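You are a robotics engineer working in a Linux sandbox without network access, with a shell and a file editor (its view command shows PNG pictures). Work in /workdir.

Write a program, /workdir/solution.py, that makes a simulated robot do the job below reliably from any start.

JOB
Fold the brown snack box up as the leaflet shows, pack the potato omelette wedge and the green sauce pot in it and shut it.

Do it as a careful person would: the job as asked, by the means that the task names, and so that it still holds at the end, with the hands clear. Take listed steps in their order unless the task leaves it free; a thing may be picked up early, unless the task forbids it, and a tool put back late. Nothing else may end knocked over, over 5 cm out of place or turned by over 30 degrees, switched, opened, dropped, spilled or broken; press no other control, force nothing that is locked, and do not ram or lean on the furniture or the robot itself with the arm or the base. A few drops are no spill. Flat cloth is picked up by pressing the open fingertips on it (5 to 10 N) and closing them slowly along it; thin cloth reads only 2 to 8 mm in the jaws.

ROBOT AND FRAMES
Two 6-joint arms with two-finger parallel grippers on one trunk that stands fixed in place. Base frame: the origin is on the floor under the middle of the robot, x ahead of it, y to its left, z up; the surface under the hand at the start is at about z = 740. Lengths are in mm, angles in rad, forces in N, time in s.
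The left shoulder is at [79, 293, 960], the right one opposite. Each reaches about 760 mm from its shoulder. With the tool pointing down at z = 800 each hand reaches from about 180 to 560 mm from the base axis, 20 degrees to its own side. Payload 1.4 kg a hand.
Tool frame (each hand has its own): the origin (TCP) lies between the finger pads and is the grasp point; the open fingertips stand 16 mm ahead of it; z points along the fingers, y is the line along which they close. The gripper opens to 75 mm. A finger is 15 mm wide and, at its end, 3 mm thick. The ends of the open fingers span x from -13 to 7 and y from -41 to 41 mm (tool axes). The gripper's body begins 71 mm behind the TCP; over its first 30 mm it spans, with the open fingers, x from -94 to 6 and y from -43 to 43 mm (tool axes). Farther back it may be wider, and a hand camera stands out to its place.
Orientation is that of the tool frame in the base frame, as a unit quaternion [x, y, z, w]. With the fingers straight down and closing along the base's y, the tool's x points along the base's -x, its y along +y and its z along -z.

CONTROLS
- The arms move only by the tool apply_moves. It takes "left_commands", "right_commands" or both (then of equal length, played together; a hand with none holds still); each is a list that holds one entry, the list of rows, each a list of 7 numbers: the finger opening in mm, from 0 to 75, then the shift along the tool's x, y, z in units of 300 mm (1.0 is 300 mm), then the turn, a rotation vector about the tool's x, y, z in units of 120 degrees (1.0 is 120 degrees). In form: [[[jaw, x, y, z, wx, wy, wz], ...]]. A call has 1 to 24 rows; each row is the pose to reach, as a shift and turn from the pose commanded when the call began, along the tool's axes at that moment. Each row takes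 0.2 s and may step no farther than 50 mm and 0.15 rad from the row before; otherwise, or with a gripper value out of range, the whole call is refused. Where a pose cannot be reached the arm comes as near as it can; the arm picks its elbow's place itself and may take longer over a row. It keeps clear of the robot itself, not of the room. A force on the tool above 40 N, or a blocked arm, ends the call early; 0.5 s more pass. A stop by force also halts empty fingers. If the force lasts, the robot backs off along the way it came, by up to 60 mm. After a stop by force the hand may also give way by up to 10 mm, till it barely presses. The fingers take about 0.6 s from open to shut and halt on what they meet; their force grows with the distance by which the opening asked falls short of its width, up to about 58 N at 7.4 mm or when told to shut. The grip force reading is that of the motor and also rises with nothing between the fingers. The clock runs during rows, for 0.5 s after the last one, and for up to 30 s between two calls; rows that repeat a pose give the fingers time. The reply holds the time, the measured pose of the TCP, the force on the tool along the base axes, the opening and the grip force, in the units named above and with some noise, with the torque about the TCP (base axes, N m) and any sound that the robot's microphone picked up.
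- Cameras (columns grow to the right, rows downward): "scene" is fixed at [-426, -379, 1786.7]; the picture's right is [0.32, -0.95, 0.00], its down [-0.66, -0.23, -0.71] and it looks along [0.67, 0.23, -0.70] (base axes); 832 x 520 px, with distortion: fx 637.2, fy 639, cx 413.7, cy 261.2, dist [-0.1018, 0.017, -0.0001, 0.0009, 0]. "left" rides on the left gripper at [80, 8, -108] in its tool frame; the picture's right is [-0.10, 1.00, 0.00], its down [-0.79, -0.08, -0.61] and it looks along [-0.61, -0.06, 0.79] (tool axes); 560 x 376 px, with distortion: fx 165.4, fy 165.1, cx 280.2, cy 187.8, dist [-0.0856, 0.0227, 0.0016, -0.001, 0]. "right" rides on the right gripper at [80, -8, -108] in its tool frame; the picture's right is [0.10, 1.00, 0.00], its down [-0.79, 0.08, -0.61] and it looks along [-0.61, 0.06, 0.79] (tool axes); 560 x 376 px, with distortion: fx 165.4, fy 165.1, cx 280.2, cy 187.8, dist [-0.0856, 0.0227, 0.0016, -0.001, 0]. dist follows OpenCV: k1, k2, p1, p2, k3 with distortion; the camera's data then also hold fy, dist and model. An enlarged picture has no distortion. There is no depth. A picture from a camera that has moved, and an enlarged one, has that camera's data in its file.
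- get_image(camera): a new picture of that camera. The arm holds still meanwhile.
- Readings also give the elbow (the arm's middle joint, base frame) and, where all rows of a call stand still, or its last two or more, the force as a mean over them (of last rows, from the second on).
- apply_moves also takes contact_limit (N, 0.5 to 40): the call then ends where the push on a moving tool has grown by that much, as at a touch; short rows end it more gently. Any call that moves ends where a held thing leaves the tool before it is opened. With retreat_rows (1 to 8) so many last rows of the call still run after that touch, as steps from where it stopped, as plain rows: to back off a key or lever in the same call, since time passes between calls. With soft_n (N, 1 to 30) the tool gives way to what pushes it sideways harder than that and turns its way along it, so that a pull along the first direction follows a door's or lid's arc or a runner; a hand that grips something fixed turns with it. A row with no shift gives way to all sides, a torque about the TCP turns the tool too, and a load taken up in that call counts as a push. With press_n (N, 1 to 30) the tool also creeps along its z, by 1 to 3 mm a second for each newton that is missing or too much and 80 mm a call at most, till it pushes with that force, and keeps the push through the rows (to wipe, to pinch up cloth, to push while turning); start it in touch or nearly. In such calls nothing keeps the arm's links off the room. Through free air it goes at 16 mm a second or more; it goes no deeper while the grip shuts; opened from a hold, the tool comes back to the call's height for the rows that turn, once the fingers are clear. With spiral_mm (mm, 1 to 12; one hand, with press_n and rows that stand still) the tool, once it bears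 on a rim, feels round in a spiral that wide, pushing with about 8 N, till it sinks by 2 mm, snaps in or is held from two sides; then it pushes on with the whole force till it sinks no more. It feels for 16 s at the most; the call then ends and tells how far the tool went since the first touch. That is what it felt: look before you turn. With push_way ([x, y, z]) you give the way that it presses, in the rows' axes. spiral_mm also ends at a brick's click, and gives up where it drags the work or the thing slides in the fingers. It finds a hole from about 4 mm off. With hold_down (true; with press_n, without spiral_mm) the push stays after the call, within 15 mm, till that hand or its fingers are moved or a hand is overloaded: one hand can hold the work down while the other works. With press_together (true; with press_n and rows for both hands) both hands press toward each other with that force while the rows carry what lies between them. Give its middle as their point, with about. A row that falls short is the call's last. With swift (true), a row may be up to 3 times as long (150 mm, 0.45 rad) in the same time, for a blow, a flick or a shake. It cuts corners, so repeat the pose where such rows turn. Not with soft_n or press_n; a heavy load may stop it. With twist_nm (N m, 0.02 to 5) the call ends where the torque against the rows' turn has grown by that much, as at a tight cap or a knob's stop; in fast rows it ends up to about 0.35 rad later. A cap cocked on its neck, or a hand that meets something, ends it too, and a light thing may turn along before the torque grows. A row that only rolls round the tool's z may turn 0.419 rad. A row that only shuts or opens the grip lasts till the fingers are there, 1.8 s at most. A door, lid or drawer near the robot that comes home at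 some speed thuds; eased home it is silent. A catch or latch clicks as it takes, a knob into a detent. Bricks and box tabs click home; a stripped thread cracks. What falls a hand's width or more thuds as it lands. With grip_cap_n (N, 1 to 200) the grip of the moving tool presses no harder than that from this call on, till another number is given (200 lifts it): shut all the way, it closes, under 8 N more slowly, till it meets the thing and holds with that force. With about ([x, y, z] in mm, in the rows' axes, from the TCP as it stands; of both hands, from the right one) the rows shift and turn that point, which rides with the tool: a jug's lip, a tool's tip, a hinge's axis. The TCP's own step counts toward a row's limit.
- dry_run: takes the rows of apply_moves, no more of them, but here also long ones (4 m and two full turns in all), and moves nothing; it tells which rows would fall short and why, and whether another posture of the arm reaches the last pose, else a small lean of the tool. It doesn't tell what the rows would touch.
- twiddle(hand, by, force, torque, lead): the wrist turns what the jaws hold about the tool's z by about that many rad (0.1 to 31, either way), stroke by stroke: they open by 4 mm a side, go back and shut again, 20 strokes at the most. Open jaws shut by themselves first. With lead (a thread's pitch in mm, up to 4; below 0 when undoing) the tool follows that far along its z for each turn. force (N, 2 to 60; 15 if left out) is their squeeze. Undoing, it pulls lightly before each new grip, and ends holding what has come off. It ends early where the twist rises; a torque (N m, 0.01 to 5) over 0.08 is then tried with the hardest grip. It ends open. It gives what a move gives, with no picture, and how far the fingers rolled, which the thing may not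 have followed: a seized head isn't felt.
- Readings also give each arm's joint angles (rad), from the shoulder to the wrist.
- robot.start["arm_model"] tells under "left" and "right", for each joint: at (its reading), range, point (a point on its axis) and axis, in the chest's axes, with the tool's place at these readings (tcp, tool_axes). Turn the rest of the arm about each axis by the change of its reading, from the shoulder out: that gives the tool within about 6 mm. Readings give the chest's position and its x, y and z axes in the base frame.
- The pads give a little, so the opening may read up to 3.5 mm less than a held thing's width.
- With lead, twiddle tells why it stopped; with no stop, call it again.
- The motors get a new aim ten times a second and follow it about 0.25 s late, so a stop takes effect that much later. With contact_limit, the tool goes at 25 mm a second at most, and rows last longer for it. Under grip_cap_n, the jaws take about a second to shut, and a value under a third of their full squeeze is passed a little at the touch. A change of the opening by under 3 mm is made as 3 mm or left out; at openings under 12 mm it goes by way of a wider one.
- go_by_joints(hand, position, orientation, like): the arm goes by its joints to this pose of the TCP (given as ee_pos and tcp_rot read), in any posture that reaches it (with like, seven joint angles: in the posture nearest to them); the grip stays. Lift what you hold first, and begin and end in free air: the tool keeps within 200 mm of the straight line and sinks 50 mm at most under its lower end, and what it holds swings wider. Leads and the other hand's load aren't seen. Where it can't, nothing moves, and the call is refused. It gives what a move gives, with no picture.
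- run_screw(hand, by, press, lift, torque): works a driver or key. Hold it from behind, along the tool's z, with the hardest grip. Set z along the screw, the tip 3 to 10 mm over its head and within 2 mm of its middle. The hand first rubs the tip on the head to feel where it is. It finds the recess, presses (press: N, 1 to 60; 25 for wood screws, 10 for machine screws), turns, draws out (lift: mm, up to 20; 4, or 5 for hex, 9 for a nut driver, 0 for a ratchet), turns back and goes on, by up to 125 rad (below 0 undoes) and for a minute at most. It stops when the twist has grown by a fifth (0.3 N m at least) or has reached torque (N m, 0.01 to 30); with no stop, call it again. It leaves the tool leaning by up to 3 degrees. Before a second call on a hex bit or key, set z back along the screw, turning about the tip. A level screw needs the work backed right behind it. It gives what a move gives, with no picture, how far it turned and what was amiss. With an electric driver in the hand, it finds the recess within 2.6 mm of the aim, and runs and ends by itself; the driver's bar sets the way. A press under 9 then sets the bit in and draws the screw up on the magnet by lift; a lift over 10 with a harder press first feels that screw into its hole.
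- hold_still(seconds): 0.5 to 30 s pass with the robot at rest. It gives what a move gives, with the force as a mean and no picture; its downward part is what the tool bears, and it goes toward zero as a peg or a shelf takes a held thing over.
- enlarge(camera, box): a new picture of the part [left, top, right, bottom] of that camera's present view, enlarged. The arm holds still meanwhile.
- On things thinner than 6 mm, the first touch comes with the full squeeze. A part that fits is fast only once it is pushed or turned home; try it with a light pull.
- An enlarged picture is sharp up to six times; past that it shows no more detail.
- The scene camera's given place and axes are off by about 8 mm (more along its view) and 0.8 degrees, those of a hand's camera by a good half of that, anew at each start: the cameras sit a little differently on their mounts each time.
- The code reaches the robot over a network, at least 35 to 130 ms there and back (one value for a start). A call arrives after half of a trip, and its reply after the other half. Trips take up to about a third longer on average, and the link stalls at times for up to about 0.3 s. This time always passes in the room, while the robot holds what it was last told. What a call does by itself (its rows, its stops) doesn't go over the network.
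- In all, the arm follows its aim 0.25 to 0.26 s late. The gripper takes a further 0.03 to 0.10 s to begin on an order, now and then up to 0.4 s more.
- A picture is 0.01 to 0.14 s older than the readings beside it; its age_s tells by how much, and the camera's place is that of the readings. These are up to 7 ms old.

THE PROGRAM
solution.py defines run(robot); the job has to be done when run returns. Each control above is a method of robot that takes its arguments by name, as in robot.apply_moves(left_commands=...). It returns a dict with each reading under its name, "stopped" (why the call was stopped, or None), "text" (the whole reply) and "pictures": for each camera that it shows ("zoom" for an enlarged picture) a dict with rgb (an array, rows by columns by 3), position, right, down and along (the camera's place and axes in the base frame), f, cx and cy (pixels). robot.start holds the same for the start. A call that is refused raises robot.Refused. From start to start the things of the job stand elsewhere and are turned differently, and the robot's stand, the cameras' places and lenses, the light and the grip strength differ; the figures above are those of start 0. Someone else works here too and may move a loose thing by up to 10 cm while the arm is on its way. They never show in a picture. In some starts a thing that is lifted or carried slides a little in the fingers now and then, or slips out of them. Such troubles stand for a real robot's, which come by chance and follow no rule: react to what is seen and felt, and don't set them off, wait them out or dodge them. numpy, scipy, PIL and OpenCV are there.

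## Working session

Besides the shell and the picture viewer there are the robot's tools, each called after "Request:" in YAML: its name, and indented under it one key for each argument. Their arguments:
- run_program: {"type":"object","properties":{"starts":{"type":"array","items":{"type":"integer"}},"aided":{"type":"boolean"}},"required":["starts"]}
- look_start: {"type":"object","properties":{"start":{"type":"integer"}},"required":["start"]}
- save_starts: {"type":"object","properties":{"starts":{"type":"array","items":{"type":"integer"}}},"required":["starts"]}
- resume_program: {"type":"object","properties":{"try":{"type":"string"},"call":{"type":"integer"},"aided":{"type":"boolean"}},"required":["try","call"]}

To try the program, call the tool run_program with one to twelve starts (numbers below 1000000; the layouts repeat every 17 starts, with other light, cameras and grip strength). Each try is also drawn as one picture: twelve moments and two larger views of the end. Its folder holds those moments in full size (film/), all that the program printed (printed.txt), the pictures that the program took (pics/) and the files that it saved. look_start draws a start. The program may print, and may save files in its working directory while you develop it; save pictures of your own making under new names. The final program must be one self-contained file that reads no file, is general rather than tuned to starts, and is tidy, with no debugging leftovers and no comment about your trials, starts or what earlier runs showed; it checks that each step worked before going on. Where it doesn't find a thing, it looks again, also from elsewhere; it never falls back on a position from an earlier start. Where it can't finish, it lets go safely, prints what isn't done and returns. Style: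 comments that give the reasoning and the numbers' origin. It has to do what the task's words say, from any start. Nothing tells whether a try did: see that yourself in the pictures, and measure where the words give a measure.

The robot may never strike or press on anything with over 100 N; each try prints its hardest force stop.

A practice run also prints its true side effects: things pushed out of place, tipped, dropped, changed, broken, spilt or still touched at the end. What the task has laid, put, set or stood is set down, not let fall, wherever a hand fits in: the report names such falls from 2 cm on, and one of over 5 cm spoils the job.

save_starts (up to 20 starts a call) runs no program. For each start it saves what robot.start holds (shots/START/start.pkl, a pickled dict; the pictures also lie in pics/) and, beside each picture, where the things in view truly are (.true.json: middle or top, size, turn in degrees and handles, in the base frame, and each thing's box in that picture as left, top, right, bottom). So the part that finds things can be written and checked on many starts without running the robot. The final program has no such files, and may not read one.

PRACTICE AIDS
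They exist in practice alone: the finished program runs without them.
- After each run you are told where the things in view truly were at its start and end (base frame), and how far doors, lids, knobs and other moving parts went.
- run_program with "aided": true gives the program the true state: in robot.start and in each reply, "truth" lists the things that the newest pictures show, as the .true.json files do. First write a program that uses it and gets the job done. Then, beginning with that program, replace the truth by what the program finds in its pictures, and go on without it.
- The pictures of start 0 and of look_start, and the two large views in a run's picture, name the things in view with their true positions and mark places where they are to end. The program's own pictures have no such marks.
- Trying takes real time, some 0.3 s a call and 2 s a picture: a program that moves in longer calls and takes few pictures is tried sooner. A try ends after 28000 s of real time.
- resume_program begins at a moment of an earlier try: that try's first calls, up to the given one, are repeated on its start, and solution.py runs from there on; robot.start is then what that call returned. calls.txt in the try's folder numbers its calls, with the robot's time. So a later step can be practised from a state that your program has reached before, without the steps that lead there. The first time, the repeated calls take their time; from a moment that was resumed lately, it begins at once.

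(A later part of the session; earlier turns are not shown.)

```bash
cd /workdir/src; cat c_room.py e_strokes.py
```

```text
# ------------------------------------------------------------------ keeping clear

def fine_hand():
    """The gripper as spheres: x, y, z, radius, and the share of the opening that moves each along y."""
    spheres = []
    # A finger tapers: for each depth behind its tip, its thickness, its far side in x and a count.
    for z, thick, side, count in ((-2, 2.4, -6, 3), (-8, 3.2, -11, 3), (-15, 4.2, -18, 3), (-23, 5.6, -25, 4),
                                  (-32, 7.5, -33, 4), (-43, 11.5, -43, 4), (-56, 17, -58, 4), (-74, 23, -92, 5)):
        spheres += [(x, s * thick / 2, z, thick / 2, s / 2) for s in (1, -1)
                    for x in np.linspace(side + thick / 2, 6 - thick / 2, count)]
    spheres += [(x, y, -97, 14, 0) for x in (-82, -44, -6) for y in (-32, 0, 32)]  # rail
    spheres += [(-44, 0, z, 31, 0) for z in (-125, -155, -190)]  # motor
    spheres += [(x, 0, -138, 7, 0) for x in (5, 25, 45, 65)] + [(90, 0, -136, 26, 0)]  # camera on its stalk
    return np.array(spheres)


FINE = fine_hand()
FINGERS = FINE[:, 4] != 0
COARSE = np.array([(x, s * y, z, r, s / 2) for s in (1, -1)
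                   for x, y, z, r in ((0, 1, -4, 7), (-6, 2, -20, 13), (-15, 4, -38, 21), (-26, 8, -58, 30))]
                  + [(x, y, -88, 25, 0) for x in (-72, -16) for y in (-22, 22)]
                  + [(-44, 0, z, 33, 0) for z in (-125, -155, -190)] + [(45, 0, -138, 15, 0), (90, 0, -136, 26, 0)])
ARM_RADII = np.r_[COARSE[:, 3], 32, 32, [36] * 7]
# The robot refuses to bring its two gripper motors within 145 mm or its wrists within 150 mm.
SHY_RADII = np.r_[COARSE[:12, 3], 62, 62, 62, COARSE[15:, 3], 48, 48, 68, 40, [36] * 5].astype('f4')


def hand_points(model, T, jaw):
    jaw = np.broadcast_to(jaw, T.shape[:-2])
    return apply(T, model[:, :3] + np.multiply.outer(jaw, model[:, 4])[..., None] * [0, 1, 0])


def arm_points(arm, T, jaw):
    return np.concatenate([hand_points(COARSE, T, jaw), arm.posture(T)[2]], -2)


def between_arms(X, Y):
    """The room between two arms, given as arm_points."""
    X, Y = X.astype('f4'), Y.astype('f4')
    squares = (X * X).sum(-1)[..., :, None] + (Y * Y).sum(-1)[..., None, :] - 2 * X @ np.swapaxes(Y, -1, -2)
    return (np.sqrt(np.maximum(squares, 0)) - SHY_RADII[:, None] - SHY_RADII).min((-1, -2)) - 12


def solid_distance(excess):
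    """Distance from a solid, given how far points lie beyond each of its square faces."""
    return norm(np.maximum(excess, 0)) + np.minimum(excess.max(-1), 0)


def beam_distance(points):
    """The beam that carries the arms reaches out to x = 166, between z = 793 and 859."""
    return solid_distance(abs(points - [0, 0, 826]) - [166, 465, 33])


def footprint_distance(name, place, points):
    corners = apply(place, FOOTPRINT[name])[:, :2]
    outward = unit((np.roll(corners, -1, 0) - corners)[:, ::-1] * [1, -1])
    return (points[..., :2] @ outward.T - (corners * outward).sum(1)).max(-1)


def box_room(T, jaw, angles, touch=()):
    """The room between hand poses in the box frame and the table or the panels that stand up.

    The fingers may meet the panels named in touch, and their ends may meet whatever lies flat.
    """
    X, radii = hand_points(FINE, T, jaw), FINE[:, 3]
    room = (X[..., 2] - radii)[..., FINE[:, 2] < -20].min(-1) + 2
    for name, frame in panel_frames(angles).items():
        if frame[2, 2] < .97 or abs(frame[2, 3]) > 30:
            use = ~FINGERS if name in touch else slice(None)
            room = np.minimum(room, (panel_distance(name, frame, X[..., use, :]) - radii[use]).min(-1) - 1)
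    return room


def merit(room):
    """Room is welcome up to 15 mm, and a lack of it weighs heavily."""
    return np.minimum(room, 15) + .02 * np.minimum(room, 60) + 4 * np.minimum(room, 0)


def apart_merit(gap):
    return .5 * np.minimum(gap, 25) + 4 * np.minimum(gap, 0)


Plan = collections.namedtuple('Plan', 'merit room arm paths tag')


class Strokes:
    """Alternative paths for one hand in the box frame, given step by step with the creases' angles at each."""

    def __init__(self, steps, jaw, states, touch=(), cost=0, tags=None):
        T = np.stack(steps, 1)
        jaw, cost = np.broadcast_to(jaw, T.shape[1]), np.broadcast_to(cost, len(T))
        keep, room = np.arange(len(T)), np.full(len(T), 99.0)
        for step, angles in enumerate(states):
            room = np.minimum(room, box_room(T[keep, step], jaw[step], angles, touch))
            good = room >= min(-6, room.max())
            keep, room = keep[good], room[good]
        self.T, self.jaw, self.room, self.cost = T[keep], jaw, room, cost[keep]
        self.tags = [None if tags is None else tags[i] for i in keep]


class Planner(Rig):
    """Knows where things stand, and finds ways and strokes that keep clear of them."""

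    def __init__(self, robot):
        super().__init__(robot)
        self.box = None
        self.angles = dict.fromkeys(CREASES, 0.0)
        self.things = {}  # name: pose of its underside
        self.leaflet = None  # pose of the middle of its lower edge, y toward its back
        self.edge = None  # the table's near edge: inward normal and offset

    def leaflet_distance(self, points):
        """The leaflet is an A3 sheet that leans at 63 degrees on a prop 193 deep."""
        if self.leaflet is None:
            return np.full(points.shape[:-1], 999.0)
        x, y, z = np.moveaxis(apply(inv(self.leaflet), points), -1, 0)
        profile = np.maximum(np.maximum(.452 * z - .892 * y, .976 * (y - 193) + .217 * z), z - 265)
        return solid_distance(np.stack([profile, abs(x) - 210], -1))

    def inside_edge(self, points):
        return points[..., :2] @ self.edge[0] - self.edge[1]

    def room(self, arm, T, jaw, ignore=()):
        """For each pose, the room left by the robot itself, the leaflet and the loose things."""
        X = arm_points(arm, T, jaw)
        room = (np.minimum(beam_distance(X), self.leaflet_distance(X) - 4) - ARM_RADII).min(-1) - 6
        # The robot refuses to bring fingers, gripper and wrist nearer to its trunk than this.
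        P = apply(T, [[0, 0, -16], [-44, 0, -90], [-44, 0, -182]])
        room = np.minimum(room, (P[..., 0] - [206, 246, 240] + np.maximum(P[..., 2] - 950, 0)).min(-1))
        for name, place in self.things.items():
            near = (norm(T[..., :3, 3] - place[:3, 3]) < 220) & (T[..., 2, 3] < TABLE + 80)
            if name not in ignore and near.any():
                P = hand_points(FINE, T[near], np.broadcast_to(jaw, near.shape)[near])
                beyond = np.stack([footprint_distance(name, place, P), P[..., 2] - place[2, 3] - HEIGHT[name]], -1)
                room[near] = np.minimum(room[near], (solid_distance(beyond) - FINE[:, 3]).min(-1) - 3)
        return room

    def rate(self, arm, strokes, box, ignore=(), count=250):
        """The best choices among strokes for the box at that pose: their indices, room and merit."""
        T = box @ strokes.T
        q, spare, _ = arm.posture(T)
        flips = abs(np.diff(q, axis=1)).max((1, 2), initial=0) > 2.5
        room = np.where(flips, -99, np.minimum(strokes.room, spare.min(1)))
        order = np.argsort(strokes.cost - merit(room))[:3 * count]
        T, room = T[order], room[order]
        room = np.minimum(room, self.room(arm, T, strokes.jaw, ignore).min(1))
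        # Fingertips that come down to the table's height need the table under them.
        tips = hand_points(COARSE[[0, 4]], T, strokes.jaw)
        room = np.minimum(room, np.where(tips[..., 2] < TABLE + 16, self.inside_edge(tips) - 8, 99).min((1, 2)))
        score = merit(room) - strokes.cost[order]
        best = np.argsort(-score)[:count]
        return order[best], room[best], score[best]

    def plan(self, arm, box, lead, *others, ignore=(), effort=4):
        """Choose from lead for this arm and from each (strokes, steps of lead meanwhile) for the other arm."""
        index, room, score = self.rate(arm, lead, box, ignore, 10 * effort)
        X, chosen, mate = arm_points(arm, box @ lead.T[index], lead.jaw), [], self.other(arm)
        for strokes, meanwhile in others:
            if room.max() < -25:
                return Plan(-999, room.max(), arm, None, None)
            own, own_room, own_score = self.rate(mate, strokes, box, ignore, 120 * effort // strokes.T.shape[1])
            Y = arm_points(mate, box @ strokes.T[own, 1:], strokes.jaw[1:])
            gap = np.array([between_arms(x[meanwhile, None, None], Y).min((0, 2)) for x in X])
            total = own_score + apart_merit(gap)
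            pick = total.argmax(1)
            score = score + total.max(1)
            room = np.minimum(room, np.minimum(own_room[pick], gap[np.arange(len(pick)), pick]))
            chosen.append(strokes.T[own[pick]])
        best = score.argmax()
        return Plan(score[best], room[best], arm, [lead.T[index[best]]] + [T[best] for T in chosen], lead.tags[index[best]])

    def choose(self, arm, strokes):
        """The best of the strokes for one arm while the other stays where it is."""
        index, room, score = self.rate(arm, strokes, self.box)
        gap = self.from_other(arm, self.box @ strokes.T[index], strokes.jaw).min(1)
        best = np.argmax(score + apart_merit(gap))
        if min(room[best], gap[best]) < -8:
            raise Setback(f'the {arm.name} hand has no room')
        return strokes.T[index[best]]

    def from_other(self, arm, T, jaw):
        mate = self.other(arm)
        return between_arms(arm_points(arm, T, jaw), arm_points(mate, mate.aim, mate.jaw))

    def free_room(self, arm, T, jaw):
        """For each pose, the room left by everything, with nothing to be touched."""
        room = np.minimum(self.room(arm, T, jaw), self.from_other(arm, T, jaw))
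        if self.box is not None:
            room = np.minimum(room, box_room(inv(self.box) @ T, jaw, self.angles))
        return room

    def raised(self, arm, inward=0, lift=-.1, elbow=1.55, wrist=1.45):
        """A pose given by its joints that has the fingertips above the leaflet's top (z = 1005)."""
        return arm.real(np.array([inward, lift, elbow, wrist, np.pi / 2, 0]), slack=0)[0]

    def go_home(self, arm):
        if distance(arm.aim, self.raised(arm))[0] > 15:
            self.travel(arm, self.raised(arm))

    def way(self, arm, goal, jaw):
        """A way by the joints to the goal, straight if that is clear, else over and around; and its room."""
        def over(T, z, back=0):
            return shift(T, [*(arm.points[0] - T[:3, 3])[:2] * back, max(z - T[2, 3], 0)])

        home, best = self.raised(arm), None
        detours = [[]] + [[over(arm.aim, *v), over(goal, *v)] for v in ((860,), (930,), (900, .18), (980, .18), (1030,))]
        detours += [[home]] + [[over(arm.aim, *v), home, over(goal, *v)] for v in ((900,), (950, .18), (1030,))]
        for detour in detours:
            corners = np.clip(arm.posture(np.array([arm.aim, *detour, goal]))[0], arm.low + .03, arm.high - .03)
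            corners[:, 2] = np.maximum(corners[:, 2], .5)  # keeps the elbow off its straight, singular pose
            path = []
            for q0, q1 in zip(corners, corners[1:]):
                count = math.ceil(abs((q1 - q0) * [1.6, 1.6, 1.2, 1, 1, 1]).max() / .12 + 1e-6)
                path += [arm.real(q0 + (q1 - q0) * (i + 1) / count, slack=0)[0] for i in range(count)]
            path = np.array(path[:-1] + [goal])
            dip = min(arm.aim[2, 3], goal[2, 3]) - path[:, 2, 3].min()
            room = min(self.free_room(arm, path, max(jaw, arm.jaw)).min(), 25 - dip)
            if best is None or room > best[1] + 3:
                best = path, room
            if room > 12:
                break
        return best

    def travel(self, arm, goal, jaw=None, pace=1):
        jaw = arm.jaw if jaw is None else jaw
        path, room = self.way(arm, goal, jaw)
        if room < min(-6, self.free_room(arm, arm.aim[None], arm.jaw)[0]):
            raise Setback(f'the {arm.name} hand has no clear way')
        if not arm.anchored:
            self.anchor(arm)
        self.go(arm, [(T, jaw) for T in path], step=60 * pace, twist=.2 * pace)


    def withdraw(self, arm, length=80):
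        """Leave the box by the straight way that keeps clearest of it."""
        ways = unit([UP, -arm.aim[:3, 2], UP - arm.aim[:3, 2]]
                    + [[cosd(a), sind(a), rise] for a in range(0, 360, 30) for rise in (.3, 1, 2.5)])
        T = pose(arm.aim[:3, 3] + length * ways[:, None] * np.linspace(.15, 1, 6)[:, None], arm.aim[:3, :3])
        room = np.minimum(self.free_room(arm, T, arm.jaw), arm.posture(T)[1])
        self.go(arm, [T[np.argmax(merit(room).sum(1) + 6 * ways[:, 2]), -1]], hold=0)

# ------------------------------------------------------------------ strokes, all in the box frame

FRONT_WALL = 'front', 'top', 'inner', 'ear+', 'ear-'  # the layers of the finished front wall
X_WAY, Y_WAY = np.eye(3)[:2]


def pointing(roll):
    """Fingers straight down, with the camera's side toward that bearing."""
    return axes(-UP, [cosd(roll), sind(roll), 0])


def level(rolls, leans):
    """Orientations that lean only about the closing direction, so that both fingertips stay at one height."""
    return np.array([pointing(roll) @ turn(y=lean) for roll in rolls for lean in {*leans, *np.negative(leans)}])


# Leaning by more than about 46 degrees puts the gripper's body on the table.
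ANY = np.array([turn(lean * sind(way), -lean * cosd(way)) @ pointing(roll) for lean in (0, 12, 24, 36, 46)
                for way in range(0, 360 if lean else 1, 30) for roll in range(0, 360, 30)])
LEVEL = level(range(0, 360, 15), (0, 15, 28, 40))


def lean(T):
    return np.degrees(np.arccos(np.clip(-T[..., 2, 2], -1, 1)))


def lowest(R):
    """How far the shut fingertips' lowest corner lies under their middle."""
    return 5.5 * abs(R[..., 2, 0]) + 1.5 * abs(R[..., 2, 1])


def above(point, R, floor):
    """Poses at a point, raised where needed so that the fingertips stay above that height."""
    T = pose(point, R)
    T[..., 2, 3] = np.maximum(T[..., 2, 3], floor + lowest(R))
    return T


def finger_edges(T, jaw):
    """Points on the long edges of both fingers, 31 on each, 2 mm apart from the tip back."""
    z = np.arange(0, 62, 2.0)
    thick, far, near = np.interp(z, [0, 30, 72], [2, 7, 23]), -np.interp(z, [0, 45, 62], [5, 45, 65]), 6 + 0 * z
    return apply(T, np.concatenate([np.c_[x, side * (jaw / 2 + y), -z] for side in (1, -1)
                                    for x, y in ((near, thick), (far, .6 * thick), (near, 0 * z), (far, 0 * z))]))


def to_touch(T, jaw, name, angles, way):
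    """Slide poses along a way till the fingers just touch the panel's outside; and how far up the finger."""
    frame = panel_frames(angles)[name]
    X, local = apply(inv(frame), finger_edges(T, jaw)), way @ frame[:3, :3]
    slide = -X[..., 2] / local[2]
    spot = X[..., :2] + slide[..., None] * local[:2]
    slide[~((spot > OUTLINES[name].min(0) - 1) & (spot < OUTLINES[name].max(0) + 1)).all(-1)] = -99
    far = slide.max(-1)
    return shift(T, np.where(far > -99, far, 0)[..., None] * way), slide.argmax(-1) % 31 * 2.0


def holds(spots, states, jaw=50):
    """Open fingertips come down on a flat panel and pin it to the table."""
    T = np.concatenate([above([x, y, 0], LEVEL, CARD) for x, y in spots])
    return Strokes([shift(T, 75 * UP)] + [T] * (len(states) - 1), jaw, states, cost=.1 * lean(T))


def pinches(name, angles, tilt):
    """One open finger beside the panel's edge and one behind its crease; then the hand tips up about the latter."""
    crease, width = crease_frame(name)
    options = [(y, roll, top) for y in (0, -25, 25) for roll in (90, -90) for top in (43, 37, 31, 25)]
    paths = []
    for y, roll, top in options:
        T = pose([width + 3.5 - 37.5, y, CARD / 2], turn(y=tilt) @ pointing(roll))
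        paths.append([shift(T, 75 * UP), T] + [about([width - 66, y, 0], [0, -rad(k), 0]) @ T for k in (top / 2, top)])
    return Strokes(np.swapaxes(crease @ np.array(paths), 0, 1), 75, [angles] * 4, (name,),
                   [abs(y) / 25 + (43 - top) / 3 for y, _, top in options])


def fold_pose(name, angles, along, R):
    """Shut fingertips behind a panel, a little under its free edge; and the way out of the panel there."""
    crease, width = crease_frame(name)
    crease, angle = panel_frames(angles)[PANELS[name][0]] @ crease, angles[name]
    radial, bite = np.array([cosd(angle), 0, sind(angle)]), np.interp(angle, [15, 55, 90], [8, 10, 15])
    point = apply(crease, [0, along, CARD / 2] + width * radial - bite * (UP if angle < 80 else radial))
    out = crease[:3, :3] @ ([1, 0, 0] if angle < 115 else [sind(angle), 0, -cosd(angle)])
    return to_touch(above(point, R, 2), 0, name, angles, out)[0], out


def folds(name, angles, along, peak):
    """The fingertips slide under a lifted panel's edge and push it over; their flank must not overhang that edge."""
    out = crease_frame(name)[0][:3, 0]
    X = finger_edges(above([0, 0, -99], ANY, 0), 0)
    overhang = np.subtract(*(np.where(X[..., 2] < z, -X @ out, -99).max(1) for z in (16, 4)))
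    R, overhang = ANY[overhang < 2.6], overhang[overhang < 2.6]
    states = [{**angles, name: k} for k in np.maximum([0, 0, 50, 90, 125, peak], angles[name])]
    T = [fold_pose(name, state, along, R)[0] for state in states]
    return Strokes([shift(T[0], 60 * UP + 15 * out)] + T[1:], 0, states, (name,), .05 * lean(R) + 2 * overhang)


def ear_pose(name, angles, R):
    """Shut fingertips behind an ear, low down: higher up they would lean over it and jam it."""
    frame = panel_frames(angles)[name]
    out = unit(-frame[:3, 2] * [1, 1, 0])
    return *to_touch(pose(apply(frame, [105 if name == 'ear+' else -105, 101.6, 0]), R), 0, name, angles, out), out


def ear_pushes(name, angles, peak):
    states = [{**angles, name: k} for k in np.maximum([-99, -99, 30, 70, 110, peak], angles[name])]
    T, up_finger, out = zip(*(ear_pose(name, state, ANY) for state in states))
    return Strokes([shift(T[0], 60 * UP + 12 * out[0]), *T[1:]], 0, states, (name,),
                   .05 * lean(ANY) + .1 * np.mean(up_finger, 0))


def wall_grips(name, angles):
    """The fingers come down astride a side wall, to the table, and hold it 2 degrees short of upright."""
    side = 1 if name == 'wall+' else -1
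    R = turn(y=2 * side) @ level((90, -90), (0, 15, 28, 40))
    T = np.concatenate([above([81 * side, y, 0], R, CARD) for y in (-42, -25)])
    return Strokes([shift(T, 75 * UP), T], 36, [angles] * 2, (name,), .1 * lean(T))


def front_path(angles, x, roll, sideways):
    """The rear fingertip leads the inner wall up, over the ears and down, while the other comes before the front wall.

    Gives (pose, jaw, way out of the inner wall, angles) for each step. The hand ends leaning sideways by that much.
    """
    front, bend = min(angles['front'], 80), angles['top'] + angles['inner']
    upright = min(max(bend + 10, 40), 150)
    steps = [(f, np.interp(f, [front, 84], [bend, upright])) for f in np.linspace(front, 84, 15)]
    steps += [(np.interp(b, [55, 90, 135, 170], [84, 76, 76, 82]), b) for b in np.linspace(upright, 167, 15)[1:]]
    path = []
    for f, b in steps:
        state = {**angles, 'front': f, 'top': min(b / 4, 20), 'inner': b - min(b / 4, 20)}
        state.update({ear: max(angles[ear], f) for ear in ('ear+', 'ear-')})
        frame, total = panel_frames(state)['inner'], f + b
        point, out = apply(frame, [x, 129 + np.interp(total, [20, 100], [48, 42]), 0]), -frame[:3, 2]
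        R = turn(x=-np.interp(total, [60, 120, 170], [48, 40, 0])) @ pointing(roll)
        R = R @ turn(y=sideways * np.interp(total, [60, 170], [0, 1]))
        if total < 180:
            jaw = np.interp(point[2], [45, 95], [0, 52]) if b <= upright else 52
        else:
            jaw = apply(frame, [0, 129, 0])[1] + 11 - point[1]
        jaw *= jaw >= 12  # the gripper makes smaller openings by way of a wide one
        if total < 50:
            out = unit([0, 1, -total / 50])
            point[2] = max(point[2] - np.interp(total, [20, 50], [10, 0]), 3 + lowest(R))
        T = pose(point + R[:, 1] * np.sign(R[1, 1]) * jaw / 2, R)
        path.append((to_touch(T, jaw, 'inner', state, out)[0] if total < 180 else shift(T, lowest(R) * UP), jaw, out, state))
    return path


def front_strokes(angles, x):
    """The last step is the grip on the front wall, beside which the other hand needs room."""
    options = [(x, roll, sideways) for roll in (0, 180) for sideways in (0, 12, -12, 23, -23, 33, -33)]
    paths = [front_path(angles, *option)[::4] for option in options]
    T = [np.array([path[k][0] for path in paths]) for k in range(len(paths[0]))]
    _, jaws, _, states = zip(*paths[0])
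    grip = T[-1].copy()
    grip[:, 1, 3] = 59.5
    return Strokes([shift(T[0], [0, 25, 60]), *T, grip], [0, *jaws, 6], [angles, *states, states[-1]], FRONT_WALL,
                   [abs(sideways) / 8 for *_, sideways in options], options)


def ridge_presses(angles, x):
    """The flat end of the shut fingers on the front wall's ridge, sloping so that it cannot slip off outward."""
    tilts = [(inward, sideways, roll) for inward in (10, 20, 30) for sideways in range(-30, 31, 10) for roll in (90, -90)]
    T = pose([x, 58, 67], np.array([turn(x=a) @ turn(y=b) @ pointing(roll) for a, b, roll in tilts]))
    state = {**angles, 'front': 90, 'top': 54, 'inner': 126}
    return Strokes([shift(T, 40 * UP), T], 0, [state] * 2, FRONT_WALL + ('wall+', 'wall-'),
                   [abs(a - 20) / 3 + abs(b) / 10 for a, b, _ in tilts])


def front_grips(angles):
    T = np.concatenate([pose([x, 59.5, 30], level((0, 180), (0, 20, 33, 45))) for x in (-35, -10, 15, 35)])
    return Strokes([shift(T, 60 * UP), T], 30, [angles] * 2, FRONT_WALL, .1 * lean(T))


def flap_lifts(angles):
    """The standing flap is the handle by which the lid comes off the table."""
    leans = [0, 15, -15, 30, -30] * 2
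    grips = pose([0, -271, CARD / 2], np.array([axes(Y_WAY, X_WAY * (1 if k < 5 else -1)) @ turn(y=a) for k, a in enumerate(leans)]))
    states = [{**angles, 'back': max(b, angles['back']), 'lid': b / 2 or angles['lid'], 'flap': angles['flap'] - .7 * b}
              for b in (0, 0, 6, 12, 18)]
    T = [panel_frames(state)['flap'] @ grips for state in states]
    return Strokes([shift(T[0], 60 * UP)] + T[1:], 30, states, ('flap', 'lid'), np.abs(leans) / 10)


def lid_pose(angles, R, along):
    """Shut fingertips on the lid's outside, that far from its crease; while it is low, under its far end."""
    frame = panel_frames(angles)['lid']
    point, out = apply(frame, [0, -124 - along, 0]), -frame[:3, 2]
    if angles['back'] + angles['lid'] < 60:
        point, out = apply(frame, [0, -241, 0]) - 18 * UP, -Y_WAY
    return *to_touch(above(point, R, 3), 0, 'lid', angles, out), out


def lid_raises(angles):
    """Pushed from behind, the back wall's crease yields before the lid's and stops at 91 degrees."""
    stages = [(0, 0, 85)] * 2 + [(16, 8, 85), (30, 13, 85), (48, 15, 85), (70, 12, 64), (95, 10, 40)]
    states = [{**angles, 'back': back, 'lid': lid} if back > angles['back'] else angles for back, lid, _ in stages]
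    T, up_finger, _ = zip(*(lid_pose(state, ANY, stage[2]) for state, stage in zip(states, stages)))
    return Strokes([shift(T[0], [0, -45, 20]), *T[1:]], 0, states, ('flap', 'lid'), .2 * np.mean(up_finger, 0) + .03 * lean(ANY))


def flap_hooks(angles):
    """The fingers come down before the flap's edge and draw it back, so that it does not hang over the opening."""
    R = ANY[lean(ANY) < 30]
    X = finger_edges(pose([0, 0, 0], R), 0)
    flank = -np.where(abs(X[..., 2] - 25) < 4, X[..., 1], 99).min(1)
    states = [{**angles, 'lid': min(k, angles['lid'])} for k in (99, 99, 99, -15, -35, -52)]
    T = [pose(apply(panel_frames(state)['flap'], [0, -294.6, CARD / 2]) - 25 * UP + np.outer(flank, Y_WAY), R) for state in states]
    return Strokes([shift(T[0], [0, 12, 45]), shift(T[1], [0, 12, 0]), *T[2:]], 0, states, ('flap',), .2 * flank + .03 * lean(R))


# While the lid goes down: its angle, where it is pushed, and the flap's angle that clears the front wall.
SHUTTING = (28, 80, 0), (46, 65, 0), (53, 65, 108), (60, 65, 116), (67, 65, 114), (74, 65, 110), (90, 65, 0)


def lid_closes(angles):
    states = [angles] * 2 + [{**angles, 'back': 91, 'lid': max(lid, angles['lid'])} for lid, _, _ in [(angles['lid'] + 3, 0, 0), *SHUTTING]]
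    T, up_finger, out = zip(*(lid_pose(state, ANY, along) for state, along in zip(states, [100, 100, 95] + [s[1] for s in SHUTTING])))
    return Strokes([shift(T[0], 25 * out[0] + 20 * UP), *T[1:]], 0, states, ('lid', 'flap', 'back'),
                   .4 * np.mean(up_finger, 0) + .03 * lean(ANY))


def flap_tucks(angles):
    """The fingertips first stand before the front wall as a stop for the box, then push the flap in behind that wall."""
    states = [{**angles, 'back': 91, 'lid': lid, 'flap': flap or angles['flap']} for lid, _, flap in SHUTTING[1:-1]]
    T = []
    for state in states:
        frame = panel_frames(state)['flap']
        T.append(to_touch(above(apply(frame, [0, -280.6, 0]), ANY, 68), 0, 'flap', state, -frame[:3, 2])[0])
    stop = pose([0, 66, 50], ANY)
    return Strokes([shift(stop, [0, 15, 40]), stop, *T], 0, [angles] * 2 + states, ('flap',) + FRONT_WALL,
                   .1 * abs(lean(ANY) - 36) + 10 * (ANY[:, 1, 2] + 1))


def grasps(name):
    """Hand poses in a thing's frame: the fingertips 4 mm above its underside, across the wedge's straight sides."""
    rolls, height = (range(0, 360, 15), 22) if name == 'pot' else ((0, 15, -15, 180, 195, 165), 13)
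    R = level(rolls, (0, 15, 28, 36, 44, 50))
    return pose(height * UP - R[:, :, 2] * ((height - 4 - lowest(R)) / R[:, 2, 2])[:, None], R)
```

```bash
cd /workdir/src; cat d_eyes.py
```

```text
# ------------------------------------------------------------------ pictures

def small(d):
    return pose(d[:3], rot(d[3:]))


class View:
    """One picture of a hand camera, with the posture in which it was taken."""

    def __init__(self, picture, arm, mate):
        self.arm, self.q, self.slack = arm, arm.q.copy(), arm.slack(arm.q, arm.way)
        told = pose(picture['position'], nearest_rotation([picture[k] for k in ('right', 'down', 'along')]))
        self.mount = inv(arm.nominal(arm.q)[0] @ CAMERA) @ told
        self.focal = np.array([picture['f'], picture.get('fy', picture['f'])])
        self.centre = np.array([picture['cx'], picture['cy']]) - .5
        self.lens = picture.get('dist', np.zeros(5))
        self.size = np.array(picture['rgb'].shape[1::-1])
        # Ratios of the channels do not change with shade: yellowness, redness, and then brightness.
        red, green, blue = np.moveaxis(np.log(cv2.GaussianBlur(picture['rgb'].astype('f4'), (0, 0), .7) + 8), -1, 0)
        self.colours = np.dstack([2 * green - red - blue, red - green, green])
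        # Spheres that stand for whatever of the robot may be in the way.
        self.spheres = np.r_[hand_points(FINE, arm.tips(), arm.opening), arm_points(mate, mate.tips(), mate.opening)]
        self.radii = np.r_[FINE[:, 3] + 3, ARM_RADII + 15]

    def camera(self, errors=None):
        errors = self.arm.errors if errors is None else errors
        return self.arm.real(self.q, errors, self.slack)[0] @ CAMERA @ small(errors[6:12]) @ self.mount

    def pixels(self, points):
        """Project points given in the camera's axes."""
        x, y = np.moveaxis(np.clip(points[..., :2] / np.maximum(points[..., 2:], 1e-3), -2.6, 2.6), -1, 0)
        k1, k2, p1, p2, k3 = self.lens
        r = x * x + y * y
        scale = 1 + r * (k1 + r * (k2 + r * k3)) + 2 * (p1 * y + p2 * x)
        return np.stack([x * scale + p2 * r, y * scale + p1 * r], -1) * self.focal + self.centre

    def within(self, pixels, margin=2):
        return ((pixels > margin) & (pixels < self.size - 1 - margin)).all(-1)

    def read(self, pixels):
        return cv2.remap(self.colours, pixels.astype('f4'), None, cv2.INTER_LINEAR, borderMode=cv2.BORDER_REPLICATE)

    def unhidden(self, points):
        """Whether the robot leaves the line of sight to these points free."""
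        eye = self.camera()[:3, 3]
        rays, offsets = points - eye, self.spheres - eye
        along, length = unit(rays) @ offsets.T, norm(rays)[..., None]
        hit = (along > 0) & (along < length) & ((offsets ** 2).sum(1) - along ** 2 < self.radii ** 2)
        beam = [eye[0] + rays[..., 0] * np.clip((z - eye[2]) / (rays[..., 2] - 1e-9), 0, 1) for z in (793, 859)]
        return ~hit[..., norm(offsets) > 55].any(-1) & (np.minimum(*beam) > 176)

    def sample(self, points):
        """The colours at a grid of points in the base frame, and which of them are in sight."""
        local = apply(inv(self.camera()), points)
        pixels = self.pixels(local)
        return self.read(pixels), self.within(pixels) & (local[..., 2] > 20) & self.unhidden(points)


# Each of these turns yellowness and redness, relative to the card's, into 1 for yes and -1 for no.
def like_card(yellow, red, light):
    return 1.8 - np.maximum(abs(yellow) / .03, abs(red) / .05)


def like_drawing(yellow, red, light):
    return (yellow + .06) / .025


def like_floor(yellow, red, light):
    return (red - yellow - .18) / .04


def like_pot(yellow, red, light):
    return np.minimum(yellow - .05, -.2 - red) / .08


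def like_wedge(yellow, red, light):
    return np.minimum(np.minimum(yellow + red - .11, red - .03), (light + .55) / 3) / .05


def agreement(views, evidence, points):
    """The evidence at a grid of points, as a mean over the views that see them; 0 where none does."""
    total = count = 0
    for view in views:
        colours, seen = view.sample(points)
        total = total + seen * np.clip(evidence(*np.moveaxis(colours - view.arm.card, -1, 0)), -1, 1)
        count = count + seen
    return (total / np.maximum(count, 1)).astype('f4')


def table_grid(middle, reach, cell):
    ticks = np.arange(-reach, reach + cell / 2, cell)
    return np.stack(np.meshgrid(middle[0] + ticks, middle[1] + ticks, [TABLE], indexing='ij'), -1)[:, :, 0]


def match(views, evidence, pattern, middle, reach, cell, yaws):
    """Slide and turn a pattern of (x, y, z, weight) over the table; give the best pose and its score.

    The score is 1 where all of the pattern is seen and agrees.
    """
    rim = math.ceil(norm(pattern[:, :2]).max() / cell)
    grid = table_grid(middle, cell * (reach // cell + rim), cell)
    levels = {z: agreement(views, evidence, grid + z * UP) for z in np.unique(pattern[:, 2])}
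    best = None, -1
    for yaw in yaws:
        score = 0
        for z, level in levels.items():
            own, kernel = pattern[pattern[:, 2] == z], np.zeros((2 * rim + 1,) * 2, 'f4')
            np.add.at(kernel, tuple(np.rint(own[:, :3] @ turn(z=yaw)[:2].T / cell).astype(int).T + rim), own[:, 3])
            score = score + cv2.matchTemplate(level, kernel, cv2.TM_CCORR) / abs(pattern[:, 3]).sum()
        score = cv2.GaussianBlur(score, (3, 3), .7)
        if score.max() > best[1]:
            peak = np.add(np.unravel_index(score.argmax(), score.shape), rim)
            best = on_table(*grid[tuple(peak)][:2], yaw), score.max()
    return best


def outline_pattern(polygons, z, band, cell):
    """A pattern that asks for the colour inside the polygons and against it in a band around them."""
    half = math.ceil((max(abs(p[:, :2]).max() for p in polygons) + band) / cell) + 1
    inside = np.zeros((2 * half + 1,) * 2, 'u1')
    for polygon in polygons:
        cv2.fillPoly(inside, [np.rint((polygon[:, 1::-1] / cell + half) * 16).astype(int)], 1, shift=4)
    outside = (cv2.distanceTransform(1 - inside, cv2.DIST_L2, 5) * cell <= band) & (inside == 0)
    cells = np.argwhere(inside | outside)
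    return np.c_[(cells - half) * cell, np.full(len(cells), z), 2.0 * inside[tuple(cells.T)] - 1]


def box_pattern(angles):
    """Points all over the panels, at heights rounded to 20 mm."""
    points, frames = [], panel_frames(angles)
    for name, corners in OUTLINES.items():
        grid = np.meshgrid(*(np.arange(low + 4, high, 10) for low, high in zip(corners.min(0), corners.max(0))), [0])
        points.append(apply(frames[name], np.stack(grid, -1).reshape(-1, 3)))
    x, y, z = np.concatenate(points).T
    return np.c_[x, y, 20 * np.round(z / 20), np.ones(len(x))]


# ------------------------------------------------------------------ the box's edges in a picture

def edge_points(spacing=5):
    """Points along all outlines: panel, the crease that they lie on (0 for a cut edge), x, y, direction."""
    points = []
    for index, (name, corners) in enumerate(OUTLINES.items()):
        own = [k for k, other in enumerate(NAMES) if k and name in (other, PANELS[other][0])]
        for a, b in zip(corners, np.roll(corners, -1, 0)):
            for along in np.linspace(3, norm(b - a) - 3, int(norm(b - a) / spacing)) if norm(b - a) > 12 else ():
                p = a + unit(b - a) * along
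                crease = [k for k in own if abs(np.dot(p - PANELS[NAMES[k]][1], PANELS[NAMES[k]][2])) < .1]
                tab = 2 * (p[1] > 188 and 27 < abs(p[0]) < 62)  # the inner wall's two tabs stand out by 2
                points.append((index, max(crease, default=0), p[0], p[1] + tab, *unit(b - a)))
    return np.array(points)


EDGES = edge_points()
EDGE_PANEL, EDGE_CREASE = EDGES[:, :2].astype(int).T


def folded(frames, panels, points):
    return apply(np.array(list(frames.values()))[panels], points[:, None])[:, 0]


def panel_hits(frames, eye, points):
    """For each panel, how far along the line from the eye (0) to each point (1) it is met; inf for a miss."""
    hits = np.full((len(frames), len(points)), np.inf)
    for k, (name, frame) in enumerate(frames.items()):
        start = apply(inv(frame), eye)
        rays = apply(inv(frame), points) - start
        part = (CARD / 2 - start[2]) / (rays[:, 2] + 1e-9)
        offsets = (start[:2] + part[:, None] * rays[:, :2])[:, None] - OUTLINES[name]
        sides = np.roll(OUTLINES[name], -1, 0) - OUTLINES[name]
        inside = (sides[:, 0] * offsets[..., 1] >= sides[:, 1] * offsets[..., 0]).all(1) & (part > 0)
        hits[k, inside] = part[inside]
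    return hits


def silhouette(view, box, angles):
    """The edge points with no card before or behind them: panel, place on the blank, pixel, outward normal."""
    frames, to_camera = panel_frames(angles), inv(view.camera()) @ box
    eye, R = inv(to_camera)[:3, 3], np.array(list(frames.values()))[EDGE_PANEL, :3, :3]
    blank = np.c_[EDGES[:, 2:4], np.full(len(EDGES), CARD / 2)]
    P, along, face = folded(frames, EDGE_PANEL, blank), (R[..., :2] @ EDGES[:, 4:, None])[..., 0], R[..., 2]
    outward, side, reach = np.cross(along, face), unit(np.cross(along, P - eye)), norm(P - eye)
    facing = (side * outward).sum(1)
    side *= np.sign(facing)[:, None]
    blank[:, 2] += np.sign((side * face).sum(1)) * CARD / 2  # of the card's two faces, the one that shows outermost
    local = apply(to_camera, folded(frames, EDGE_PANEL, blank))
    pixels = view.pixels(local)
    normals = unit((view.pixels(local + along @ to_camera[:3, :3].T) - pixels)[:, ::-1] * [1, -1])
    normals *= np.sign(((view.pixels(local + side @ to_camera[:3, :3].T) - pixels) * normals).sum(1))[:, None]
    bend = np.abs([99] + [angles[name] for name in CREASES])[EDGE_CREASE]
    use = np.flatnonzero((local[:, 2] > 15) & view.within(pixels, 4) & (abs(facing) > .1) & (bend > 25))
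    beyond = P[use] + side[use] * np.maximum(2.5, 3 * reach[use] / view.focal[0])[:, None]
    hits = panel_hits(frames, eye, np.r_[beyond, P[use] + side[use] * 1.2]).min(0).reshape(2, -1)
    use = use[np.isinf(hits).all(0) & view.unhidden(apply(box, P[use]))]
    return EDGE_PANEL[use], blank[use], pixels[use], normals[use]


def find_edges(view, pixels, normals, reach):
    """Search along each normal for the step from card to something less yellow: its offset, and if found."""
    steps = np.arange(-reach - 4, reach + 5.0)
    line = pixels[:, None] + steps[:, None] * normals[:, None]
    C = sum(view.read(line + k * normals[:, None, ::-1] * [1, -1]) for k in range(-2, 3)) / 5 - view.arm.card
    inner, outer = (C[:, :-8] + C[:, 1:-7] + C[:, 2:-6]) / 3, (C[:, 6:-2] + C[:, 7:-1] + C[:, 8:]) / 3
    drop = inner[..., 0] - outer[..., 0]
    # The table is 0.1 less yellow than the card; the robot's black parts are told by their darkness.
    good = (drop > .045) & (abs(inner[..., 0] - .03) < .1) & (inner[..., 2] > -1.2) & (outer[..., 2] > inner[..., 2] - .9)
    strength = good * view.within(line[:, 4:-4]) * np.minimum(drop, .2) * (1 - .4 * (steps[4:-4] / reach) ** 2)
    rows, peak = np.arange(len(C)), strength.argmax(1)
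    # Sub-pixel place: how much of the window around the peak has the card's colour.
    profile = (C[rows[:, None], peak[:, None] + np.arange(9)] * ((inner - outer)[rows, peak] * [1, 2, 0])[:, None]).sum(-1)
    low, high = profile[:, 7:].mean(1, keepdims=True), profile[:, :2].mean(1, keepdims=True)
    share = np.clip((profile[:, 1:8] - low) / (high - low + 1e-9), -.2, 1.2)
    return steps[4:-4][peak] + share.sum(1) - 3.5, strength[rows, peak] > 0


# The filter's state: both arms' errors, the box's x, y and yaw, and the creases' angles.
ARM_PART, BOX_PART, ANGLE_PART = (np.arange(18), np.arange(18, 36)), np.arange(36, 39), np.arange(39, 49)
JITTER = np.array([.3] * 3 + [.0012] * 3)  # what the arm model misses at each picture: mm and rad


class Eyes(Planner):
    """Keeps the estimates of the arms, the box and the things up to date from pictures."""

    def __init__(self, robot):
        super().__init__(robot)
        self.spread = np.diag(np.r_[ERROR_SPREAD, ERROR_SPREAD, [30, 30, 6], [.01] * 10] ** 2)

    def snap(self, arm):
        reply = self.robot.get_image(camera=arm.name)
        self.take(reply)
        return View(reply['pictures'][arm.name], arm, self.other(arm))

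    def state(self):
        return np.r_[self.arms[0].errors, self.arms[1].errors, flat(self.box), [self.angles[n] for n in CREASES]]

    def set_state(self, x):
        for arm, part in zip(self.arms, ARM_PART):
            before = arm.real(arm.q_aim)[0]
            arm.errors = x[part]
            arm.aim = arm.real(arm.q_aim)[0] @ inv(before) @ arm.aim
        self.box, self.angles = on_table(*x[BOX_PART]), dict(zip(CREASES, x[ANGLE_PART]))

    def doubt(self, part, spread):
        self.spread[part, part] += np.square(spread)

    def expect(self, **creases):
        self.angles = {**self.angles, **creases}

    def fit(self, view, reaches=(14, 8, 4, 3)):
        """One iterated Kalman update from the box's silhouette; gives the edges that agree and those looked for."""
        start, x = np.r_[self.state(), np.zeros(6)], np.r_[self.state(), np.zeros(6)]
        prior = np.diag(np.r_[np.zeros(49), JITTER ** -2.0])
        prior[:49, :49] = np.linalg.inv(self.spread)
        own = ARM_PART[view.arm is self.arms[1]]

        def camera(x):
            return small(x[49:]) @ inv(view.camera(x[own])) @ on_table(*x[BOX_PART])

        def points(x):
            return folded(panel_frames(dict(zip(CREASES, x[ANGLE_PART]))), panels, blank)

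        def misses(to_camera, P):
            return ((view.pixels(apply(to_camera, P)) - seen) * normals).sum(1)

        for reach in reaches:
            panels, blank, pixels, normals = silhouette(view, view.camera() @ camera(x), dict(zip(CREASES, x[ANGLE_PART])))
            sought = len(panels)
            if sought < 8:
                return 0, sought
            offsets, found = find_edges(view, pixels, normals, reach)
            panels, blank, normals = panels[found], blank[found], normals[found]
            seen, to_camera, P = pixels[found] + offsets[found, None] * normals, camera(x), points(x)
            miss, J = misses(to_camera, P), np.zeros((len(P), len(x)))
            for k in np.r_[own, 36:55]:
                moved = x + 1e-5 * (np.arange(len(x)) == k)
                J[:, k] = ((misses(to_camera, points(moved)) if k in ANGLE_PART else misses(camera(moved), P)) - miss) / 1e-5
            step = np.zeros(len(x))
            for scale in reach / 2 / 1.5 ** np.arange(4) + .2:
                # An edge point is good to about 1 px; those far beyond the shrinking scale lose their say.
                weight = 1 / (1 + ((miss + J @ step) / scale) ** 2) ** 2
                information = J.T @ (J * weight[:, None]) + prior
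                step = -np.linalg.solve(information, J.T @ (weight * miss) + prior @ (x - start))
            x += step
        self.set_state(x[:49])
        self.spread = np.linalg.inv(information)[:49, :49]
        return (abs(miss + J @ step) < 1.2).sum(), sought

    def find_blank(self, views):
        # Each camera has its own colour cast, so all colours are taken relative to the card's. The blank
        # covers about a fifth of the table in front of the robot and is the yellowest large thing there.
        for arm in self.arms:
            samples = [view.sample(table_grid((450, 0), 280, 8)) for view in views if view.arm is arm]
            colours = np.concatenate([colours[seen] for colours, seen in samples])
            ranks = np.argsort(colours[:, 0])[int(.87 * len(colours)):int(.95 * len(colours))]
            arm.card = np.median(colours[ranks], 0)
        pattern = outline_pattern(list(OUTLINES.values()), 0, 0, 8)
        self.box, score = match(views, like_card, pattern, (400, -80), 320, 8, range(0, 360, 5))
        return score

    def find_leaflet(self, views):
        """By its three rows of three drawings; w is the height along the leaning sheet."""
        pattern = [(u + du, .452 * w + dy, .892 * w, weight) for w in (50, 140, 222) for dy in (-5, 5)
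                   for columns, spots, weight in (((-135, 0, 133), (-16, -8, 0, 8, 16), 1), ((-200, -68, 66, 198), (-6, 6), -1))
                   for u in columns for du in spots]
        pattern += [(u + du, .452 * w, .892 * w, -1) for w in (7, 98, 275) for u in (-135, 0, 133) for du in (-16, -8, 0, 8, 16)]
        leaflet, score = match(views, like_drawing, np.array(pattern), (620, -200), 420, 7, range(-200, 20, 3))
        self.leaflet = leaflet if score > .3 else None
        return score

    def find_table_edge(self, views):
        """The straight line near the box with most of the red floor just before it and least just behind it."""
        grid = table_grid(self.box[:3, 3], 360, 4)
        floor, best = np.maximum(agreement(views, like_floor, grid), 0).ravel(), -1
        for angle in range(-70, 71):
            inward = np.array([cosd(angle), sind(angle)])
            counts, depths = np.histogram((grid[..., :2] @ inward).ravel(), inward @ self.box[:2, 3] + np.arange(-400, 40, 4), weights=floor)
            step = np.correlate(counts, [1] * 5 + [-1] * 5)
            if step.max() > best:
                best, self.edge = step.max(), (inward, depths[step.argmax() + 5])

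    def find_thing(self, name, views, middle, reach, base=0):
        """Look for the pot by its green label or for the wedge; base is the height that it stands on."""
        evidence, yaws, size = (like_pot, [0], .8) if name == 'pot' else (like_wedge, range(0, 360, 3), .95)
        cell = 4 if reach > 150 else 1.5
        pattern = outline_pattern([FOOTPRINT[name] * size], base + HEIGHT[name], 8, cell)
        place, score = match(views, evidence, pattern, middle, reach, cell, yaws)
        self.things.pop(name, None)
        if score > .3:
            self.things[name] = shift(place, base * UP)
        return score

    def follow(self, views, shifted=1):
        """Fit the box to new pictures; if its edges are not where they were, search around for it."""
        self.doubt(BOX_PART, np.multiply([2, 2, .5], shifted))
        before = self.state(), self.spread
        agree, sought = np.sum([self.fit(view) for view in views], 0)
        if agree < .75 * sought:
            first = self.state(), self.spread
            self.set_state(before[0])
            self.spread = before[1].copy()
            self.doubt(BOX_PART, [15, 15, 5])
            x, y, yaw = flat(self.box)
            self.box = match(views, like_card, box_pattern(self.angles), (x, y), 130, 8, yaw + np.arange(-40, 41, 5))[0]
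            second = np.sum([self.fit(view, (22, 14, 8, 4, 3)) for view in views], 0)
            if second[0] > 1.15 * agree + 5:
                return second
            self.set_state(first[0])
            self.spread = first[1]
        return agree, sought

    def scan(self, views, name, low, high):
        """Try a crease at all angles in a range, and keep the one whose outline is best borne out."""
        def support(angle):
            total = 0
            for view in views:
                _, _, pixels, normals = silhouette(view, self.box, {**self.angles, name: angle})
                if len(pixels):
                    offsets, found = find_edges(view, pixels, normals, 5)
                    total += (found * 1.6 / (1 + (offsets / 3) ** 2) - .6).sum()
            return total - .02 * abs(angle - self.angles[name])

        self.angles[name] = max(np.arange(low, high + 1, 4.0), key=support)
```

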